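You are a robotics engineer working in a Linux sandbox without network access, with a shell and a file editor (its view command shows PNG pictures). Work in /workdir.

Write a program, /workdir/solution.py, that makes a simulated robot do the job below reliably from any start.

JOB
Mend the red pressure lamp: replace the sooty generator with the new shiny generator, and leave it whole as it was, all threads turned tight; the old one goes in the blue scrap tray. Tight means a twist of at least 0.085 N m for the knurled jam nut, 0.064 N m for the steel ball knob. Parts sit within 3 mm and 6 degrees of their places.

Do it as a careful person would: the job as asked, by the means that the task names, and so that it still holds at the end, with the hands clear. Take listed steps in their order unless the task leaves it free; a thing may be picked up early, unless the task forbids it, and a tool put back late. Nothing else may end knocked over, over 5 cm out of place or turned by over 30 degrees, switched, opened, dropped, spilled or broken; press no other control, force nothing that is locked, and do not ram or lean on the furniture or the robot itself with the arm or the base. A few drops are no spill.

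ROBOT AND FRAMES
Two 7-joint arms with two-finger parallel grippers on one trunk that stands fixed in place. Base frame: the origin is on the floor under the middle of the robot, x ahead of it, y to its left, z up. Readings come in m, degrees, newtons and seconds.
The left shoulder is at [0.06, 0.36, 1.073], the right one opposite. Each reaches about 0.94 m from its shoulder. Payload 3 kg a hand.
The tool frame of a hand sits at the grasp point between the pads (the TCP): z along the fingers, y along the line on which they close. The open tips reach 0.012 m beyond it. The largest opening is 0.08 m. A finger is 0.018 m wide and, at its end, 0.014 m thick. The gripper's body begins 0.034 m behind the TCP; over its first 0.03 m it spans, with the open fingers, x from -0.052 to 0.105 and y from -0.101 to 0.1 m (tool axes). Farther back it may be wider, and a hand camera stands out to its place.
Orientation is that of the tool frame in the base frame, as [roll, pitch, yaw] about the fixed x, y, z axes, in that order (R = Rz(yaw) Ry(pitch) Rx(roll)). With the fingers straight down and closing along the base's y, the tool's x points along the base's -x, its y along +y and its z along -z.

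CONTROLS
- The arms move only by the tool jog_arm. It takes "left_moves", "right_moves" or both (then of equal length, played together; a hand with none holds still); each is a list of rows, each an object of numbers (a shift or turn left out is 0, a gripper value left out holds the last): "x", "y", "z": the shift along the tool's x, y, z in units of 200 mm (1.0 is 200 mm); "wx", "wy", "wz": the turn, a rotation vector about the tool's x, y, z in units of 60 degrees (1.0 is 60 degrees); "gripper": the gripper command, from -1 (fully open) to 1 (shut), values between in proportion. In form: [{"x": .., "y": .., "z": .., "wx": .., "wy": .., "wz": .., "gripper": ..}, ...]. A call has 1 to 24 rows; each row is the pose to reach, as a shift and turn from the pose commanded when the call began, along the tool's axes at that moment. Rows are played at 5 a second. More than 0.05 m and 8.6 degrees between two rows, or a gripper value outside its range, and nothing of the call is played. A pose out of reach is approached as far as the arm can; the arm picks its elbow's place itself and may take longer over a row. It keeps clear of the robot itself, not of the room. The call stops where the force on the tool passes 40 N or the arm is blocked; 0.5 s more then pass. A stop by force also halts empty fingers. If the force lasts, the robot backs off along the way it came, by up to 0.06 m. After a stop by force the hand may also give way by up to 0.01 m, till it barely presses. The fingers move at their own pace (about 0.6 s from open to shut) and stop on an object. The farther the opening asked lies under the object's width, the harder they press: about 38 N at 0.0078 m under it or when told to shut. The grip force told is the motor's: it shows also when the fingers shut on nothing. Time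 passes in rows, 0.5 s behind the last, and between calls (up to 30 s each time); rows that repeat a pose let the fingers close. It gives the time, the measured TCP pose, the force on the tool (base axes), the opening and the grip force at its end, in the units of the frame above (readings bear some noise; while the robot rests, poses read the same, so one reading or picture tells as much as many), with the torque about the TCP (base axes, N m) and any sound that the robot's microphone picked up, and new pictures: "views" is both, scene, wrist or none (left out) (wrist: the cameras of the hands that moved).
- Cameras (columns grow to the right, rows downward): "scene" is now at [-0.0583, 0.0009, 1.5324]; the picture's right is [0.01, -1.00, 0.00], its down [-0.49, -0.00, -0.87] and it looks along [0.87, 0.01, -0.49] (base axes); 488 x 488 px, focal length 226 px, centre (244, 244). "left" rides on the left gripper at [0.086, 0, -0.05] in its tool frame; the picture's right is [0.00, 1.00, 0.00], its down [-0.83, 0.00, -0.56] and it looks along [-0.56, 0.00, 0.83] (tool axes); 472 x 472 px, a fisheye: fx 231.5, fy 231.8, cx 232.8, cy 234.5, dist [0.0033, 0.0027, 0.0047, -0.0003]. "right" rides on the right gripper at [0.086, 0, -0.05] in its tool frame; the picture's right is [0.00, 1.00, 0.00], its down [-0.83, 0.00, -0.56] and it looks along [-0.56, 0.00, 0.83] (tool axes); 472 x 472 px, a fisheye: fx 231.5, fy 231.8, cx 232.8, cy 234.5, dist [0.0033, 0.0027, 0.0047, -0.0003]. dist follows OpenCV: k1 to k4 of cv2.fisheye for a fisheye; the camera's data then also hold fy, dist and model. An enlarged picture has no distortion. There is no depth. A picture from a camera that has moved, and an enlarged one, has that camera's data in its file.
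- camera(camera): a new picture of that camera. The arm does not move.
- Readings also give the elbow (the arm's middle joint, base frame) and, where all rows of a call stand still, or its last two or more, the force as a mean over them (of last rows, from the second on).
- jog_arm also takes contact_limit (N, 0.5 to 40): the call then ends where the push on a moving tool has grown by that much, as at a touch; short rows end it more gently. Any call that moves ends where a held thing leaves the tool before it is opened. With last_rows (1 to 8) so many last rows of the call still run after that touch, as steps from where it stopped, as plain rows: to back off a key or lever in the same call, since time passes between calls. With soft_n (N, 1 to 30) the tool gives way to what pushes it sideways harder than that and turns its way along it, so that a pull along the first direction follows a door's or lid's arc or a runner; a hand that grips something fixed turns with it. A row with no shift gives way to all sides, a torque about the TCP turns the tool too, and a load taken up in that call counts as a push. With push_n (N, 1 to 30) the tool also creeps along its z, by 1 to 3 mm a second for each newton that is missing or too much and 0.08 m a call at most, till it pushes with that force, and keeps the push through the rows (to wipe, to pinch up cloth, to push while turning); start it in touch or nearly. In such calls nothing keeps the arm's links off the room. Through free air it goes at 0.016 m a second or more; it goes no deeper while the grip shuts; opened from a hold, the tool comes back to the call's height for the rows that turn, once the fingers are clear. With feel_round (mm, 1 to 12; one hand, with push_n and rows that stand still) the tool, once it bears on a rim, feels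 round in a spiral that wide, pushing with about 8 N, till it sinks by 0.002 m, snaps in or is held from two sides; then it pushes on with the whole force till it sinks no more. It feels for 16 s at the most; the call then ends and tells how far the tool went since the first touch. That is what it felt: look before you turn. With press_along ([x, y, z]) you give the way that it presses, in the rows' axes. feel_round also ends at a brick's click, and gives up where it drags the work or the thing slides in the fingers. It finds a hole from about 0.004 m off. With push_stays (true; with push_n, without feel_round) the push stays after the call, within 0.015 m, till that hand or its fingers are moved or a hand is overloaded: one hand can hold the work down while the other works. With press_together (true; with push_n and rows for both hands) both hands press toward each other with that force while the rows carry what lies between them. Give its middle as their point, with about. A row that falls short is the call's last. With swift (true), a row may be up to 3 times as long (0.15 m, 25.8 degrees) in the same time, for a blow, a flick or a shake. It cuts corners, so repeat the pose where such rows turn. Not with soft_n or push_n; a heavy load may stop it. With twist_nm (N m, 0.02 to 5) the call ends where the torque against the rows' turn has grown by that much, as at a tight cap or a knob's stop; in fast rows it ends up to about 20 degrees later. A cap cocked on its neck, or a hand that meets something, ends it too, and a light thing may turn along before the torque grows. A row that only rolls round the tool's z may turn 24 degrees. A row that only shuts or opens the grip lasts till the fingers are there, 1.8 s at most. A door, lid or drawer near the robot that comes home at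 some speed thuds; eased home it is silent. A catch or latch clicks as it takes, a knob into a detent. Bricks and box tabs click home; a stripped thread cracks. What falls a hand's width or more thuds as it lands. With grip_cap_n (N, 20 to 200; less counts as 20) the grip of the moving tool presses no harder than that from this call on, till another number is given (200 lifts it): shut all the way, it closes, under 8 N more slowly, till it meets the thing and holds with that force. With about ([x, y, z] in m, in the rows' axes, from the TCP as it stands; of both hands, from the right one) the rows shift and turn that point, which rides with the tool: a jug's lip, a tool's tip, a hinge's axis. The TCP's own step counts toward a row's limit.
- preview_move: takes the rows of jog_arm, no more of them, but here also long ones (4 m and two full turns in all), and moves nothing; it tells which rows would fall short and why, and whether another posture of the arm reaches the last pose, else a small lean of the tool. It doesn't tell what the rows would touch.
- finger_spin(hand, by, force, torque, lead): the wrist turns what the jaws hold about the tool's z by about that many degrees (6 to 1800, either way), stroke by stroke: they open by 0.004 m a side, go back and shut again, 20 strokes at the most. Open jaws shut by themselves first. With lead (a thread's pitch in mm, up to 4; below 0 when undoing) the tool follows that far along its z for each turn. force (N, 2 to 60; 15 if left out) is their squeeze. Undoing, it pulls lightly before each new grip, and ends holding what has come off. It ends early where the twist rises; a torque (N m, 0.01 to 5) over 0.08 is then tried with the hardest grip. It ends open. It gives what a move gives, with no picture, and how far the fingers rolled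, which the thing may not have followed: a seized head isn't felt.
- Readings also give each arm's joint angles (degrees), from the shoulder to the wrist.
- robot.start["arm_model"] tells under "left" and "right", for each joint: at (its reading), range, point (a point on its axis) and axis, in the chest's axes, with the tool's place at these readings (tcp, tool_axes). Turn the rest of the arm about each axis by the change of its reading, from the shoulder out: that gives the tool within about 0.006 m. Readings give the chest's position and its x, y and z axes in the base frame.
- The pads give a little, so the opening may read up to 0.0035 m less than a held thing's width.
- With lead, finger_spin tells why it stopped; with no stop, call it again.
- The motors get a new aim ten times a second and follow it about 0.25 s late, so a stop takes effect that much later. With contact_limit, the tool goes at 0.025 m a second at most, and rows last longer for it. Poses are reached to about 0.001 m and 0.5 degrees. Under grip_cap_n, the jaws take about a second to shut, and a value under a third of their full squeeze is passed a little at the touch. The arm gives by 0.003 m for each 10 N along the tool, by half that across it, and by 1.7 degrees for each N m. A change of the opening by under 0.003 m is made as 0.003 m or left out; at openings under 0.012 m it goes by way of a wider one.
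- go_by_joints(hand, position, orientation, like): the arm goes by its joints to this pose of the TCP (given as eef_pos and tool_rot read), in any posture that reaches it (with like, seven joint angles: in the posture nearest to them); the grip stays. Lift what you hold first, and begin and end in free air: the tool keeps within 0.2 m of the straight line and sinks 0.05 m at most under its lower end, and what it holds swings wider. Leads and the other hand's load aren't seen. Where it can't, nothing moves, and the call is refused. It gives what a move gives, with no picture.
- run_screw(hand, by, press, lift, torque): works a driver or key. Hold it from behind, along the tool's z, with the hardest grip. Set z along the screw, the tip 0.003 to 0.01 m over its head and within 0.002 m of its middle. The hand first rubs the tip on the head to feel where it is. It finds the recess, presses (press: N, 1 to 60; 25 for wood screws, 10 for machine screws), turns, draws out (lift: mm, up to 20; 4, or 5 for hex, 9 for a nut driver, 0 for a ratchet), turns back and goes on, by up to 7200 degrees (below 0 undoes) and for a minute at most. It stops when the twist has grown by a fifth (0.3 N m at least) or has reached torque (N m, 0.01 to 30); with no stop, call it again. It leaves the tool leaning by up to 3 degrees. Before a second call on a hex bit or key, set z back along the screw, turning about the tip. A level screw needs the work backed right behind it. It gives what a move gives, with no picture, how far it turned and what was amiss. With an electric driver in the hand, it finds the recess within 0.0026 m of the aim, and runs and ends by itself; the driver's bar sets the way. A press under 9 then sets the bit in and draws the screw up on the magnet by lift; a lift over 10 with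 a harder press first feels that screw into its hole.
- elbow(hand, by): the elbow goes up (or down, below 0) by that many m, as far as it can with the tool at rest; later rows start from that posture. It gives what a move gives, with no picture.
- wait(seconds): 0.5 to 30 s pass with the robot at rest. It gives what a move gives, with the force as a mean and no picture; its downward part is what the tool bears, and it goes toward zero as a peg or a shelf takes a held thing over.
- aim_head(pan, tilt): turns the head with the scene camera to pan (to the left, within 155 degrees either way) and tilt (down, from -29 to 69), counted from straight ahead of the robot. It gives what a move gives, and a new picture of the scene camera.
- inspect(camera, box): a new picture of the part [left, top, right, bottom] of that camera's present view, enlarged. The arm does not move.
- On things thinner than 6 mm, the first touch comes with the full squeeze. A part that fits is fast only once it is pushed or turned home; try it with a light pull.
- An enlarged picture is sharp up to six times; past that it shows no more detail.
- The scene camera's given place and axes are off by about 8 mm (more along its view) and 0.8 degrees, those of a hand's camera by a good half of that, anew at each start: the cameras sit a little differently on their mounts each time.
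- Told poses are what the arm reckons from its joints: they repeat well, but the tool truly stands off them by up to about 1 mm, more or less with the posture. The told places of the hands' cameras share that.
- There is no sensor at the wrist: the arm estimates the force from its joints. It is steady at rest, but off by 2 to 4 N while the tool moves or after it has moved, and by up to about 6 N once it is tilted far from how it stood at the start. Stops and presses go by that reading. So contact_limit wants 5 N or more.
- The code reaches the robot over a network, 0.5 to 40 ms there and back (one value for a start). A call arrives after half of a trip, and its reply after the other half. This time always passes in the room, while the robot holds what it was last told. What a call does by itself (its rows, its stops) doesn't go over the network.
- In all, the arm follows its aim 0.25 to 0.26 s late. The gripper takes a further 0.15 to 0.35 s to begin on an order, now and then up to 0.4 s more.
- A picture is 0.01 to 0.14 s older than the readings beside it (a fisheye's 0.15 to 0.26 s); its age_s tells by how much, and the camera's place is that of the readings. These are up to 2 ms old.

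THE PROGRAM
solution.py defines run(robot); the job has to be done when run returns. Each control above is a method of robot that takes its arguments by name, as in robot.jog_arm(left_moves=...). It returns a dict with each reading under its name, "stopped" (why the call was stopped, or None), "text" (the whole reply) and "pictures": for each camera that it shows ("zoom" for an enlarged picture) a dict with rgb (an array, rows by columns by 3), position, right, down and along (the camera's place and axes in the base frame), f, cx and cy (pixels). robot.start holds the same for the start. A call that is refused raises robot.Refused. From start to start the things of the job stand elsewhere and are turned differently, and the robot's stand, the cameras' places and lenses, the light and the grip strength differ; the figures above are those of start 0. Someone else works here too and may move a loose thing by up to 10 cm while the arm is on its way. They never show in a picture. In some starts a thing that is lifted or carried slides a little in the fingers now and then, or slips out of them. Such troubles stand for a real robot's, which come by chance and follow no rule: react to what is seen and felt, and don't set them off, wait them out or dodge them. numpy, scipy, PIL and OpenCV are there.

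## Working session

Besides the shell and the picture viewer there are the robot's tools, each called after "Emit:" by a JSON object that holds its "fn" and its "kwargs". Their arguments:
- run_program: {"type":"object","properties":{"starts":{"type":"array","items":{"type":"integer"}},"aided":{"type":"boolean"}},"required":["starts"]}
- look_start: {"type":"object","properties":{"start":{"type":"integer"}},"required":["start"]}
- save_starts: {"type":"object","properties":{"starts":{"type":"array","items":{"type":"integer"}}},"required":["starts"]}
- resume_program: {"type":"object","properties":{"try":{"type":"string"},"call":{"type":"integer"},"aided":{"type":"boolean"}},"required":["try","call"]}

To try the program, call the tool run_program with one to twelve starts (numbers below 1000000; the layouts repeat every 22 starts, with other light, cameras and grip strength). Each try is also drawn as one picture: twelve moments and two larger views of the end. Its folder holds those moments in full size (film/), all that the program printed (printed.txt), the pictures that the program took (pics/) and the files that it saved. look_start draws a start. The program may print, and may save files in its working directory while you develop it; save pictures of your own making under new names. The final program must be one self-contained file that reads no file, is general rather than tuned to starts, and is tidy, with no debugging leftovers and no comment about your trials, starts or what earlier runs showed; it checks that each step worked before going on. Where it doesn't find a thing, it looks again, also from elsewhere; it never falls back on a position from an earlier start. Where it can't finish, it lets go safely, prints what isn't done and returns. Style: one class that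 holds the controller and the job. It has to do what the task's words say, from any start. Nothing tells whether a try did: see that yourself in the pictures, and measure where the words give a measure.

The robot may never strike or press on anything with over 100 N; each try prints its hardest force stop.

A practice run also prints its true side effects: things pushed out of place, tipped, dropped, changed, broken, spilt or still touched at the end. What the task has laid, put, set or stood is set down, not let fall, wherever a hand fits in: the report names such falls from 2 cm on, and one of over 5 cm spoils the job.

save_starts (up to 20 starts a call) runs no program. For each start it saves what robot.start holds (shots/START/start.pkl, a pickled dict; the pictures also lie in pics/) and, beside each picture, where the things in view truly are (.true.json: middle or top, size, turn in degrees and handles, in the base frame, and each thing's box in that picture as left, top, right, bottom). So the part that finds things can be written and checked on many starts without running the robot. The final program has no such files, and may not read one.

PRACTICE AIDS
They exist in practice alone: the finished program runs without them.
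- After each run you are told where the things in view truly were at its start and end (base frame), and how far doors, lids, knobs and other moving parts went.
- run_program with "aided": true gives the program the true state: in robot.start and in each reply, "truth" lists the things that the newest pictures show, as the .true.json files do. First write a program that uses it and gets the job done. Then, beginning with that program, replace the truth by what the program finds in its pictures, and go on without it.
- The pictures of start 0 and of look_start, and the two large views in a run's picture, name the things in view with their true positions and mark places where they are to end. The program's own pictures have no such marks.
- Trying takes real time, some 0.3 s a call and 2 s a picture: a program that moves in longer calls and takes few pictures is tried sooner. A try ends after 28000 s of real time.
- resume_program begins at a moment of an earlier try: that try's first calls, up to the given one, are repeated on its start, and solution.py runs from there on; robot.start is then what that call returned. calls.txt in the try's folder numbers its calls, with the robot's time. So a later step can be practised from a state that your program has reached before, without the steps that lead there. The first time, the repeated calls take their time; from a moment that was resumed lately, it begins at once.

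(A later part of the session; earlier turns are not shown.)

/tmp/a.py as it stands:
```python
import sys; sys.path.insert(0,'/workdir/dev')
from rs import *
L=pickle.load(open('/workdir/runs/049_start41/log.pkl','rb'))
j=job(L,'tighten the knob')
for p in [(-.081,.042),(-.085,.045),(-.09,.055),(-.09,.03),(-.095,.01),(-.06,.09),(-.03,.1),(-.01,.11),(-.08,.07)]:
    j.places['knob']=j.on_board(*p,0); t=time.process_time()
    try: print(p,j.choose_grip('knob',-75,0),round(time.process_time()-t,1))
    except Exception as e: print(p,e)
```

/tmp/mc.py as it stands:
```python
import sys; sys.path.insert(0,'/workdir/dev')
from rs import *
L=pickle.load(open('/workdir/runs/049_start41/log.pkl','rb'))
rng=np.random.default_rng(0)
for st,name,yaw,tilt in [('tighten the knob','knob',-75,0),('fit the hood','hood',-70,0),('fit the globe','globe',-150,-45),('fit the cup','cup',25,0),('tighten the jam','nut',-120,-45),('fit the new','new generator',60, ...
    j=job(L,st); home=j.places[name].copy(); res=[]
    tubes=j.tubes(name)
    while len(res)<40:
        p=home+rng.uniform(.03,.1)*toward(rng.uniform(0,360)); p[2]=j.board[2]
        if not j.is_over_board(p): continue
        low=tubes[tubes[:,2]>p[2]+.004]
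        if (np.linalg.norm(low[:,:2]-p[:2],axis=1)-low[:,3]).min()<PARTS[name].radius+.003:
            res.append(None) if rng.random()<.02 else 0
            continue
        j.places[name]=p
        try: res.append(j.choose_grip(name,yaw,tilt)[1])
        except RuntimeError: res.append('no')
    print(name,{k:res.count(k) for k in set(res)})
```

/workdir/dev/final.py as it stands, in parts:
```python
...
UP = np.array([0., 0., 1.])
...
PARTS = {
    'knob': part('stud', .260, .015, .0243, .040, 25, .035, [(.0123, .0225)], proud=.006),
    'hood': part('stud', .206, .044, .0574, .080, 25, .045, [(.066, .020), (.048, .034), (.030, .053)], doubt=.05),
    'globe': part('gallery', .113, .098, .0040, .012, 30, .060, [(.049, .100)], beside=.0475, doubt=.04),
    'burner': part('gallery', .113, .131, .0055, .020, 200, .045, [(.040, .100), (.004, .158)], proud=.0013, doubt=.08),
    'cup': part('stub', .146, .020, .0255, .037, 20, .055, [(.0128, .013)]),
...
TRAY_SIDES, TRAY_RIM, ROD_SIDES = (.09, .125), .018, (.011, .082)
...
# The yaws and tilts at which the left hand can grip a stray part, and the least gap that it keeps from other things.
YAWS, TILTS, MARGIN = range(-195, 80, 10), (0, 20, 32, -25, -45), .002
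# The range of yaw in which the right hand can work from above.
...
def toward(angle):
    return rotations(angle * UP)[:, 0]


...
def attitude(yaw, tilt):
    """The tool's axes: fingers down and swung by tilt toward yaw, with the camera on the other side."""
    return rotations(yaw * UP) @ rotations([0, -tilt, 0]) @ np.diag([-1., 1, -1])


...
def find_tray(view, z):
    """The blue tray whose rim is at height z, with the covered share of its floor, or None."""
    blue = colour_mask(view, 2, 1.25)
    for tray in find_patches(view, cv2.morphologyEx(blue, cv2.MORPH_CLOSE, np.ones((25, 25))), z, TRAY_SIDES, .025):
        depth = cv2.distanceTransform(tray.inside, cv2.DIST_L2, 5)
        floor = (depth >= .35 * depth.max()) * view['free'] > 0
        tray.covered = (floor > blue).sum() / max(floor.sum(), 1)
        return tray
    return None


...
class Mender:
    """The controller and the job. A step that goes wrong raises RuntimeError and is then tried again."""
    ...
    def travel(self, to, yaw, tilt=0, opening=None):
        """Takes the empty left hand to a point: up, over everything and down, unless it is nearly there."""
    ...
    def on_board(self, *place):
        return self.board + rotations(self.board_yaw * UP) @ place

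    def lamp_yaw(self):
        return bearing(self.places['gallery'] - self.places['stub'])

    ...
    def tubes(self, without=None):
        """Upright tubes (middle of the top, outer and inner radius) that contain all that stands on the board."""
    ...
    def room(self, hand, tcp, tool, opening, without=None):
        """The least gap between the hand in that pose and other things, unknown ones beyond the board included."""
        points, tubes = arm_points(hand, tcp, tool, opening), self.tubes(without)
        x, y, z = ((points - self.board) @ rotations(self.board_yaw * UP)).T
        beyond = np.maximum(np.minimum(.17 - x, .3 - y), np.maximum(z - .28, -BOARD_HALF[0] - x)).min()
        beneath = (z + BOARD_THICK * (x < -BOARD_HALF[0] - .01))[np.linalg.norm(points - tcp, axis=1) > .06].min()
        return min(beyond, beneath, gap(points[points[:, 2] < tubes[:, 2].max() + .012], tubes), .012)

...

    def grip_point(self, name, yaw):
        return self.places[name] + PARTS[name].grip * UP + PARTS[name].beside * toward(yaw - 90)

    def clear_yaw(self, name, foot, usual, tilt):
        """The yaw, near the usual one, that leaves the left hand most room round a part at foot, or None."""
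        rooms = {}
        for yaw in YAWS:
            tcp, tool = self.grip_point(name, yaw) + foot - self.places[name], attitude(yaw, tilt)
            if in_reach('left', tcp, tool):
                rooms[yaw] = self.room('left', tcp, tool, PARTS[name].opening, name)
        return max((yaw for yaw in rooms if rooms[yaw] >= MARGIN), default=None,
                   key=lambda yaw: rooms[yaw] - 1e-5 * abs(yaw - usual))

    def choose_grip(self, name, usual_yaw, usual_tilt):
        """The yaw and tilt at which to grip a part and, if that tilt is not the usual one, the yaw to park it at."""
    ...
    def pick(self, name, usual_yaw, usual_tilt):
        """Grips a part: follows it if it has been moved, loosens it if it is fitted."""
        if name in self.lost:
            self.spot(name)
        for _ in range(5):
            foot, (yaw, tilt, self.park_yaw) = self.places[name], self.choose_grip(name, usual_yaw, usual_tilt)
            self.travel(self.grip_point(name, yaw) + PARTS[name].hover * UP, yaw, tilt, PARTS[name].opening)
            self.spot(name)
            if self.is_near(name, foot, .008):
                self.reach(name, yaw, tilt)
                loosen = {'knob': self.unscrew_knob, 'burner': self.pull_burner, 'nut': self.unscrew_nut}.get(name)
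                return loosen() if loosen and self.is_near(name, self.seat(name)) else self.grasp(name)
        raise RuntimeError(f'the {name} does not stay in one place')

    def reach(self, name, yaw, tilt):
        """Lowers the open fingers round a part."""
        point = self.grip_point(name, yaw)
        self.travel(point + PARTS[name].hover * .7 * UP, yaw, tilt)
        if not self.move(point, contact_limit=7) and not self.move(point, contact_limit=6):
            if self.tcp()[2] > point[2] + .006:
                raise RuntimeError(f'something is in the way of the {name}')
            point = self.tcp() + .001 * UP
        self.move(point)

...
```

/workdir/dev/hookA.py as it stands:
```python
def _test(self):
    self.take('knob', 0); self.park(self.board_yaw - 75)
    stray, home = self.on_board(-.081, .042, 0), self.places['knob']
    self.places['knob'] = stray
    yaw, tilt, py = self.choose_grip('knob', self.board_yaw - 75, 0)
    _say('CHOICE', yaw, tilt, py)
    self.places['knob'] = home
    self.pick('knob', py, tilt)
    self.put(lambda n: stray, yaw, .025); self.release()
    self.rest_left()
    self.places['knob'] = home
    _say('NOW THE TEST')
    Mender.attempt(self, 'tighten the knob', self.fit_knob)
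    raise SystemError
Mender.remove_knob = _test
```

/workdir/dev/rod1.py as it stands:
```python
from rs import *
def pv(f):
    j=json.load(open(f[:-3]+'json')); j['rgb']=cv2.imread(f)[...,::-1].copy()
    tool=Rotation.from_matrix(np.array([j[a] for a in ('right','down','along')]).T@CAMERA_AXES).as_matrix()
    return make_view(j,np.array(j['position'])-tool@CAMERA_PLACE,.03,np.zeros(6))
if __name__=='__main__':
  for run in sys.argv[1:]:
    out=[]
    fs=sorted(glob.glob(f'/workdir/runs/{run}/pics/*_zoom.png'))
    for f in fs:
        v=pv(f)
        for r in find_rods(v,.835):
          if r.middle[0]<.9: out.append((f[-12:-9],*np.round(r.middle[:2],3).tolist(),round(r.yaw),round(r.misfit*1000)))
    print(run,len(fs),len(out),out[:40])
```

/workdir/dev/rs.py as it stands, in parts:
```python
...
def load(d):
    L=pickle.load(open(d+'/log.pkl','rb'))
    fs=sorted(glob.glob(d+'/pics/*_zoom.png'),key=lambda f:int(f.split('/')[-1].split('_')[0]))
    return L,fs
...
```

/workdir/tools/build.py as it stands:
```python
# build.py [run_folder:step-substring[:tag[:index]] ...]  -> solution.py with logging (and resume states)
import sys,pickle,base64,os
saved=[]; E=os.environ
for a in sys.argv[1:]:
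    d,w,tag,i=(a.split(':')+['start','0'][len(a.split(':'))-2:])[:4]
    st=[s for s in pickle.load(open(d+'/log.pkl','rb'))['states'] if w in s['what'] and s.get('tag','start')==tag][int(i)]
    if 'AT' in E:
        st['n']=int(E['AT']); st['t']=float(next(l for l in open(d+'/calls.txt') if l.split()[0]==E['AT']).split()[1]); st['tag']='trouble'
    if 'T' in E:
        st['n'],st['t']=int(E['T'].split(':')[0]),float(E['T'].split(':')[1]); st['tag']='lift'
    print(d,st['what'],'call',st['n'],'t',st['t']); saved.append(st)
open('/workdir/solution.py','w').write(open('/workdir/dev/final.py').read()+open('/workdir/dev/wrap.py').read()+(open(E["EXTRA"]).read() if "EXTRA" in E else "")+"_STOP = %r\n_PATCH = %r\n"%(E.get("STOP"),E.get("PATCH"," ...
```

```bash
cd /workdir; python3 - <<'E'
p='dev/final.py'; s=open(p).read()
s=s.replace("np.ones((25, 25))), z, TRAY_SIDES, .025):","np.ones((25, 25))), z, TRAY_SIDES, .04):")
s=s.replace("(0, 20, 32, -25, -45), .002","(0, 20, 30, 35, -25, -45), .002")
s=s.replace('''    def grip_point(self, name, yaw):
        return self.places[name] + PARTS[name].grip * UP + PARTS[name].beside * toward(yaw - 90)
''','''    def grip_point(self, name, yaw, tilt=0):
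        """Where to grip a part: a low one higher up if the hand is tilted so that its camera hangs low."""
        height = max(PARTS[name].grip, .021 * (tilt > 0))
        return self.places[name] + height * UP + PARTS[name].beside * toward(yaw - 90)
''')
s=s.replace("self.grip_point(name, yaw) + foot - self.places[name]","self.grip_point(name, yaw, tilt) + foot - self.places[name]")
s=s.replace("self.travel(self.grip_point(name, yaw) + PARTS[name].hover * UP,","self.travel(self.grip_point(name, yaw, tilt) + PARTS[name].hover * UP,")
s=s.replace("        point = self.grip_point(name, yaw)\n","        point = self.grip_point(name, yaw, tilt)\n")
open(p,'w').write(s)
E
grep -n "grip_point" dev/final.py; OMP_NUM_THREADS=1 python3 /tmp/a.py; cat > /tmp/t73.py <<'E'
import sys; sys.path.insert(0,'/workdir/dev')
from rod1 import *
for run in sorted(glob.glob('/workdir/runs/063_start*')+glob.glob('/workdir/runs/058_start*')):
    out=[]
    for f in sorted(glob.glob(run+'/pics/*_zoom.png')):
        n=int(f.split('/')[-1][:3]); j=json.load(open(f[:-3]+'json'))
        if n<6 or 300<n<470 and j['f']<345:
            t=find_tray(pv(f),.85)
            if t: out.append((n,*np.round(t.middle[:2]*1000).astype(int).tolist(),round(t.misfit*1000)))
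    ref=np.median([o[1:3] for o in out],0)
    print(run[-7:],ref,len(out),[o for o in out if np.hypot(*(o[1:3]-ref))>15])
E
OMP_NUM_THREADS=1 python3 /tmp/t73.py & OMP_NUM_THREADS=1 python3 /tmp/mc.py; wait
```

```text
753:    def grip_point(self, name, yaw, tilt=0):
762:            tcp, tool = self.grip_point(name, yaw, tilt) + foot - self.places[name], attitude(yaw, tilt)
796:            self.travel(self.grip_point(name, yaw, tilt) + PARTS[name].hover * UP, yaw, tilt, PARTS[name].opening)
806:        point = self.grip_point(name, yaw, tilt)
1138:        point = self.grip_point(name, 50)
(-0.081, 0.042) (-25, 35, -5) 0.6
(-0.085, 0.045) (-35, 30, -5) 0.5
(-0.09, 0.055) (-45, 20, -85) 0.4
(-0.09, 0.03) (-35, 35, -5) 0.6
(-0.095, 0.01) (-5, 35, -5) 0.7
(-0.06, 0.09) (-55, 20, -85) 0.5
(-0.03, 0.1) (-65, 20, -85) 0.5
(-0.01, 0.11) (-75, 30, -5) 0.6
(-0.08, 0.07) (-35, 20, -85) 0.5
start42 [759.    3.5] 6 [(463, 769, 48, 40), (468, 783, 43, 23)]
start43 [ 814. -145.] 6 [(466, 816, -100, 35)]
start49 [714. -67.] 1 []
start50 [ 586. -164.] 5 []
start51 [ 609. -214.] 5 []
start53 [805. -42.] 5 [(5, 805, -24, 28)]
start54 [759.5 -46. ] 6 [(5, 760, -2, 39), (411, 748, -4, 34)]
start57 [810. -96.] 7 [(4, 819, -109, 2), (464, 813, -49, 35)]
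start58 [ 760. -150.] 5 []
start59 [809.5 -44.5] 6 [(5, 807, -17, 26), (465, 809, -19, 32)]
start61 [ 712.  -191.5] 6 []
start63 [808. -96.] 5 []
start64 [759.5   4. ] 6 [(5, 769, 47, 40), (469, 761, 23, 21)]
start65 [ 812.  -145.5] 6 [(465, 811, -113, 33)]
start66 [811. -45.] 5 [(5, 822, -20, 27)]
start67 [777.  52.] 5 [(466, 781, 95, 39)]
start68 [757.5 -71. ] 6 [(465, 758, -48, 34)]
start69 [ 761.5 -198. ] 6 []
start70 [709. -89.] 5 [(464, 709, -64, 33)]
start71 [715.5 -67. ] 4 []
start72 [ 588. -167.] 32 []
start73 [ 600. -215.] 5 []
knob {0: 20, None: 1, 'no': 1, 20: 14, 30: 4}
hood {0: 11, 35: 3, 'no': 7, 20: 12, 30: 7}
globe {None: 7, 'no': 3, -45: 24, 20: 4, 30: 2}
cup {None: 4, 'no': 36}
nut {None: 3, 'no': 27, -45: 6, 30: 4}
new generator {0: 25, 'no': 3, None: 1, 20: 11}
```

```bash
cd /workdir; sed -i "/self.take('knob', 0); self.park/d" dev/hookA.py; cat dev/hookA.py; EXTRA=dev/hookA.py python3 tools/build.py "runs/062_start41:take off the knob:trouble:0"; python3 -c "import solution"; cd dev;  OMP_NUM_THREADS=1 python3 faults.py 2>&1 | grep -c mended
```

```text
def _test(self):
    stray, home = self.on_board(-.081, .042, 0), self.places['knob']
    self.places['knob'] = stray
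    yaw, tilt, py = self.choose_grip('knob', self.board_yaw - 75, 0)
    _say('CHOICE', yaw, tilt, py)
    self.places['knob'] = home
    self.pick('knob', py, tilt)
    self.put(lambda n: stray, yaw, .025); self.release()
    self.rest_left()
    self.places['knob'] = home
    _say('NOW THE TEST')
    Mender.attempt(self, 'tighten the knob', self.fit_knob)
    raise SystemError
Mender.remove_knob = _test
runs/062_start41 take off the knob call 58 t 266.0
21
```

Emit:
{"fn": "resume_program", "kwargs": {"try": "062_start41", "call": 58}}

```text
start 41: the program ran to its end; ended at 274 s after 3 calls; force stops 0; side effects: none; picture: runs/064_start41/film.png
truly, at the start (base frame, m): shiny generator middle [0.695, -0.025, 0.877], turned -90.0 degrees; preheater cup middle [0.728, 0.11, 0.984], turned -90.0 degrees; dusty glass globe middle [0.755, 0.11, 0.995], turned -90.0 degrees; red enamel hood middle [0.755, 0.11, 1.064], turned -90.0 degrees; knurled jam nut middle [0.728, 0.11, 0.963], turned -90.0 degrees; tarnished burner middle [0.742, 0.11, 1.024], turned -90.0 degrees; steel ball knob middle [0.755, 0.11, 1.103], turned -90.0 degrees; scrap top [0.81, -0.095, 0.836], turned -90.0 degrees
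truly, at the end (base frame, m): shiny generator middle [0.695, -0.025, 0.877], turned -90.0 degrees; preheater cup middle [0.728, 0.11, 0.984], turned -90.0 degrees; dusty glass globe middle [0.755, 0.11, 0.995], turned -90.0 degrees; red enamel hood middle [0.755, 0.11, 1.064], turned -90.0 degrees; knurled jam nut middle [0.728, 0.11, 0.963], turned -90.0 degrees; tarnished burner middle [0.742, 0.11, 1.024], turned -90.0 degrees; steel ball knob middle [0.668, 0.214, 0.843], turned -166.0 degrees; scrap top [0.81, -0.095, 0.836], turned -90.0 degrees; red lamp fount middle [0.754, 0.11, 0.896], turned -90.0 degrees; repair board middle [0.755, 0.11, 0.833], turned -90.0 degrees; filler cap middle [0.963, 0.147, 0.968], turned -90.0 degrees; looped generator tube middle [1.03, 0.146, 1.069], turned -90.0 degrees
truly, parts that move: generator jam nut turns from 0 (shut) to 1440 (open) degrees: 0 at the start, 0 to 0 on the way, 0 at the end; fuel valve wheel turns from 0 (shut) to 180 (open) degrees: 0 at the start, 0 to 0 on the way, 0 at the end
   (call 58)
Trying to take off the knob: the hand has no room round the knob
   (call 58)
Trying to take off the knob: the hand has no room round the knob
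   (call 58)
Trying to take off the knob: the hand has no room round the knob
   (call 58)
Trying to take off the knob: the hand has no room round the knob
Not done: take off the knob, take off the hood, see how the lamp is turned, take off the globe, pull the burner, take off the cup, unscrew the jam nut, scrap the sooty generator, fit the new generator, tighten the jam nut, fit the cup, fit the burner, fit the globe, fit the hood, tighten the knob
calls 61 t 274.3
```

```bash
cd /workdir; cat > /tmp/a2.py <<'E'
import sys; sys.path.insert(0,'/workdir/dev')
from rs import *
L=pickle.load(open('/workdir/runs/062_start41/log.pkl','rb'))
class R: start=dict(left_tool_rot=[180,0,180],right_tool_rot=[180,0,180])
j=Mender(R); vars(j).update([s for s in L['states'] if s.get('tag')=='trouble'][0]['state'])
print(j.lamp_yaw(),j.board_yaw,j.board)
for p in [(-.081,.042),(-.083,.044),(-.085,.045)]:
    j.places['knob']=j.on_board(*p,0); T=j.tubes('knob')
    for tilt in (30,35):
        r=[]
        for yaw in range(-60,0,5):
            tcp,tool=j.grip_point('knob',yaw,tilt),attitude(yaw,tilt)
            r.append((round(j.room('left',tcp,tool,.04,'knob')*1000,1),yaw))
        print(p,tilt,sorted(r)[::-1][:4])
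    try: print(j.choose_grip('knob',-75,0))
    except Exception as e: print(e)
E
OMP_NUM_THREADS=1 python3 /tmp/a2.py; diff dev/final_v9.py dev/final.py
```

```text
0.013290146640516684 0.013290146640506805 [0.75538379 0.11091317 0.83201255]
(-0.081, 0.042) 30 [(np.float64(-0.2), -35), (np.float64(-0.4), -40), (np.float64(-2.5), -45), (np.float64(-2.7), -30)]
(-0.081, 0.042) 35 [(np.float64(3.6), -30), (np.float64(1.8), -25), (np.float64(1.3), -35), (np.float64(1.3), -40)]
the hand has no room round the knob
(-0.083, 0.044) 30 [(np.float64(2.2), -35), (np.float64(1.6), -40), (np.float64(0.3), -45), (np.float64(0.0), -30)]
(-0.083, 0.044) 35 [(np.float64(3.9), -25), (np.float64(3.9), -30), (np.float64(3.6), -35), (np.float64(2.2), -20)]
(-35, 30, -5)
(-0.085, 0.045) 30 [(np.float64(4.3), -35), (np.float64(3.9), -40), (np.float64(2.2), -30), (np.float64(1.0), -45)]
(-0.085, 0.045) 35 [(np.float64(3.9), -20), (np.float64(3.9), -25), (np.float64(3.9), -30), (np.float64(3.9), -35)]
(-35, 30, -5)
138c138
< YAWS, TILTS, MARGIN = range(-195, 80, 10), (0, 20, 32, -25, -45), .002
---
> YAWS, TILTS, MARGIN = range(-195, 80, 10), (0, 20, 30, 35, -25, -45), .002
471c471
<     for tray in find_patches(view, cv2.morphologyEx(blue, cv2.MORPH_CLOSE, np.ones((25, 25))), z, TRAY_SIDES, .025):
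---
>     for tray in find_patches(view, cv2.morphologyEx(blue, cv2.MORPH_CLOSE, np.ones((25, 25))), z, TRAY_SIDES, .04):
753,754c753,756
<     def grip_point(self, name, yaw):
<         return self.places[name] + PARTS[name].grip * UP + PARTS[name].beside * toward(yaw - 90)
---
>     def grip_point(self, name, yaw, tilt=0):
>         """Where to grip a part: a low one higher up if the hand is tilted so that its camera hangs low."""
>         height = max(PARTS[name].grip, .021 * (tilt > 0))
>         return self.places[name] + height * UP + PARTS[name].beside * toward(yaw - 90)
760c762
<             tcp, tool = self.grip_point(name, yaw) + foot - self.places[name], attitude(yaw, tilt)
---
>             tcp, tool = self.grip_point(name, yaw, tilt) + foot - self.places[name], attitude(yaw, tilt)
794c796
<             self.travel(self.grip_point(name, yaw) + PARTS[name].hover * UP, yaw, tilt, PARTS[name].opening)
---
>             self.travel(self.grip_point(name, yaw, tilt) + PARTS[name].hover * UP, yaw, tilt, PARTS[name].opening)
804c806
<         point = self.grip_point(name, yaw)
---
>         point = self.grip_point(name, yaw, tilt)
```

```bash
cd /workdir && ls dev tools && wc -l dev/final.py && diff dev/final.py dev/final_v9.py; cat dev/hookA.py; cat tools/build.py
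```

```text
dev:
__pycache__
aided.py
ba1.pkl
ba1.py
bh.pkl
bh.py
bh10.py
bh11.py
bh2.py
bh3.py
bh4.py
bh5.py
bh6.py
bh7.py
bh8.py
bh9.py
bp1.py
bp2.py
bs1.py
bv.py
chk1.py
chk2.py
data.py
dims.py
drops.py
ev.py
ev2.py
faults.py
final.py
final_v1.py
final_v2.py
final_v3.py
final_v4.py
final_v5.py
final_v6.py
final_v7.py
final_v8.py
final_v9.py
hookA.py
knob.py
lost.py
mock.py
ov.py
plane.py
rod1.py
rooms.py
rs.py
rz.py
shapes.py
t1.py
t2.py
t3.py
t4.py
t5.py
tints.py
vis.py
wrap.py

tools:
build.py
lg.sh
mont.py
nutlog.py
ortho.py
pics.py
sel.py
slides.py
1371 dev/final.py
138c138
< YAWS, TILTS, MARGIN = range(-195, 80, 10), (0, 20, 30, 35, -25, -45), .002
---
> YAWS, TILTS, MARGIN = range(-195, 80, 10), (0, 20, 32, -25, -45), .002
471c471
<     for tray in find_patches(view, cv2.morphologyEx(blue, cv2.MORPH_CLOSE, np.ones((25, 25))), z, TRAY_SIDES, .04):
---
>     for tray in find_patches(view, cv2.morphologyEx(blue, cv2.MORPH_CLOSE, np.ones((25, 25))), z, TRAY_SIDES, .025):
753,756c753,754
<     def grip_point(self, name, yaw, tilt=0):
<         """Where to grip a part: a low one higher up if the hand is tilted so that its camera hangs low."""
<         height = max(PARTS[name].grip, .021 * (tilt > 0))
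<         return self.places[name] + height * UP + PARTS[name].beside * toward(yaw - 90)
---
>     def grip_point(self, name, yaw):
>         return self.places[name] + PARTS[name].grip * UP + PARTS[name].beside * toward(yaw - 90)
762c760
<             tcp, tool = self.grip_point(name, yaw, tilt) + foot - self.places[name], attitude(yaw, tilt)
---
>             tcp, tool = self.grip_point(name, yaw) + foot - self.places[name], attitude(yaw, tilt)
796c794
<             self.travel(self.grip_point(name, yaw, tilt) + PARTS[name].hover * UP, yaw, tilt, PARTS[name].opening)
---
>             self.travel(self.grip_point(name, yaw) + PARTS[name].hover * UP, yaw, tilt, PARTS[name].opening)
806c804
<         point = self.grip_point(name, yaw, tilt)
---
>         point = self.grip_point(name, yaw)
def _test(self):
    stray, home = self.on_board(-.081, .042, 0), self.places['knob']
    self.places['knob'] = stray
    yaw, tilt, py = self.choose_grip('knob', self.board_yaw - 75, 0)
    _say('CHOICE', yaw, tilt, py)
    self.places['knob'] = home
    self.pick('knob', py, tilt)
    self.put(lambda n: stray, yaw, .025); self.release()
    self.rest_left()
    self.places['knob'] = home
    _say('NOW THE TEST')
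    Mender.attempt(self, 'tighten the knob', self.fit_knob)
    raise SystemError
Mender.remove_knob = _test
# build.py [run_folder:step-substring[:tag[:index]] ...]  -> solution.py with logging (and resume states)
import sys,pickle,base64,os
saved=[]; E=os.environ
for a in sys.argv[1:]:
    d,w,tag,i=(a.split(':')+['start','0'][len(a.split(':'))-2:])[:4]
    st=[s for s in pickle.load(open(d+'/log.pkl','rb'))['states'] if w in s['what'] and s.get('tag','start')==tag][int(i)]
    if 'AT' in E:
        st['n']=int(E['AT']); st['t']=float(next(l for l in open(d+'/calls.txt') if l.split()[0]==E['AT']).split()[1]); st['tag']='trouble'
    if 'T' in E:
        st['n'],st['t']=int(E['T'].split(':')[0]),float(E['T'].split(':')[1]); st['tag']='lift'
    print(d,st['what'],'call',st['n'],'t',st['t']); saved.append(st)
open('/workdir/solution.py','w').write(open('/workdir/dev/final.py').read()+open('/workdir/dev/wrap.py').read()+(open(E["EXTRA"]).read() if "EXTRA" in E else "")+"_STOP = %r\n_PATCH = %r\n"%(E.get("STOP"),E.get("PATCH",""))+"import base64 as _b\n_SAVED = _pickle.loads(_b.b64decode(%r))\n"%base64.b64encode(pickle.dumps(saved)))
```

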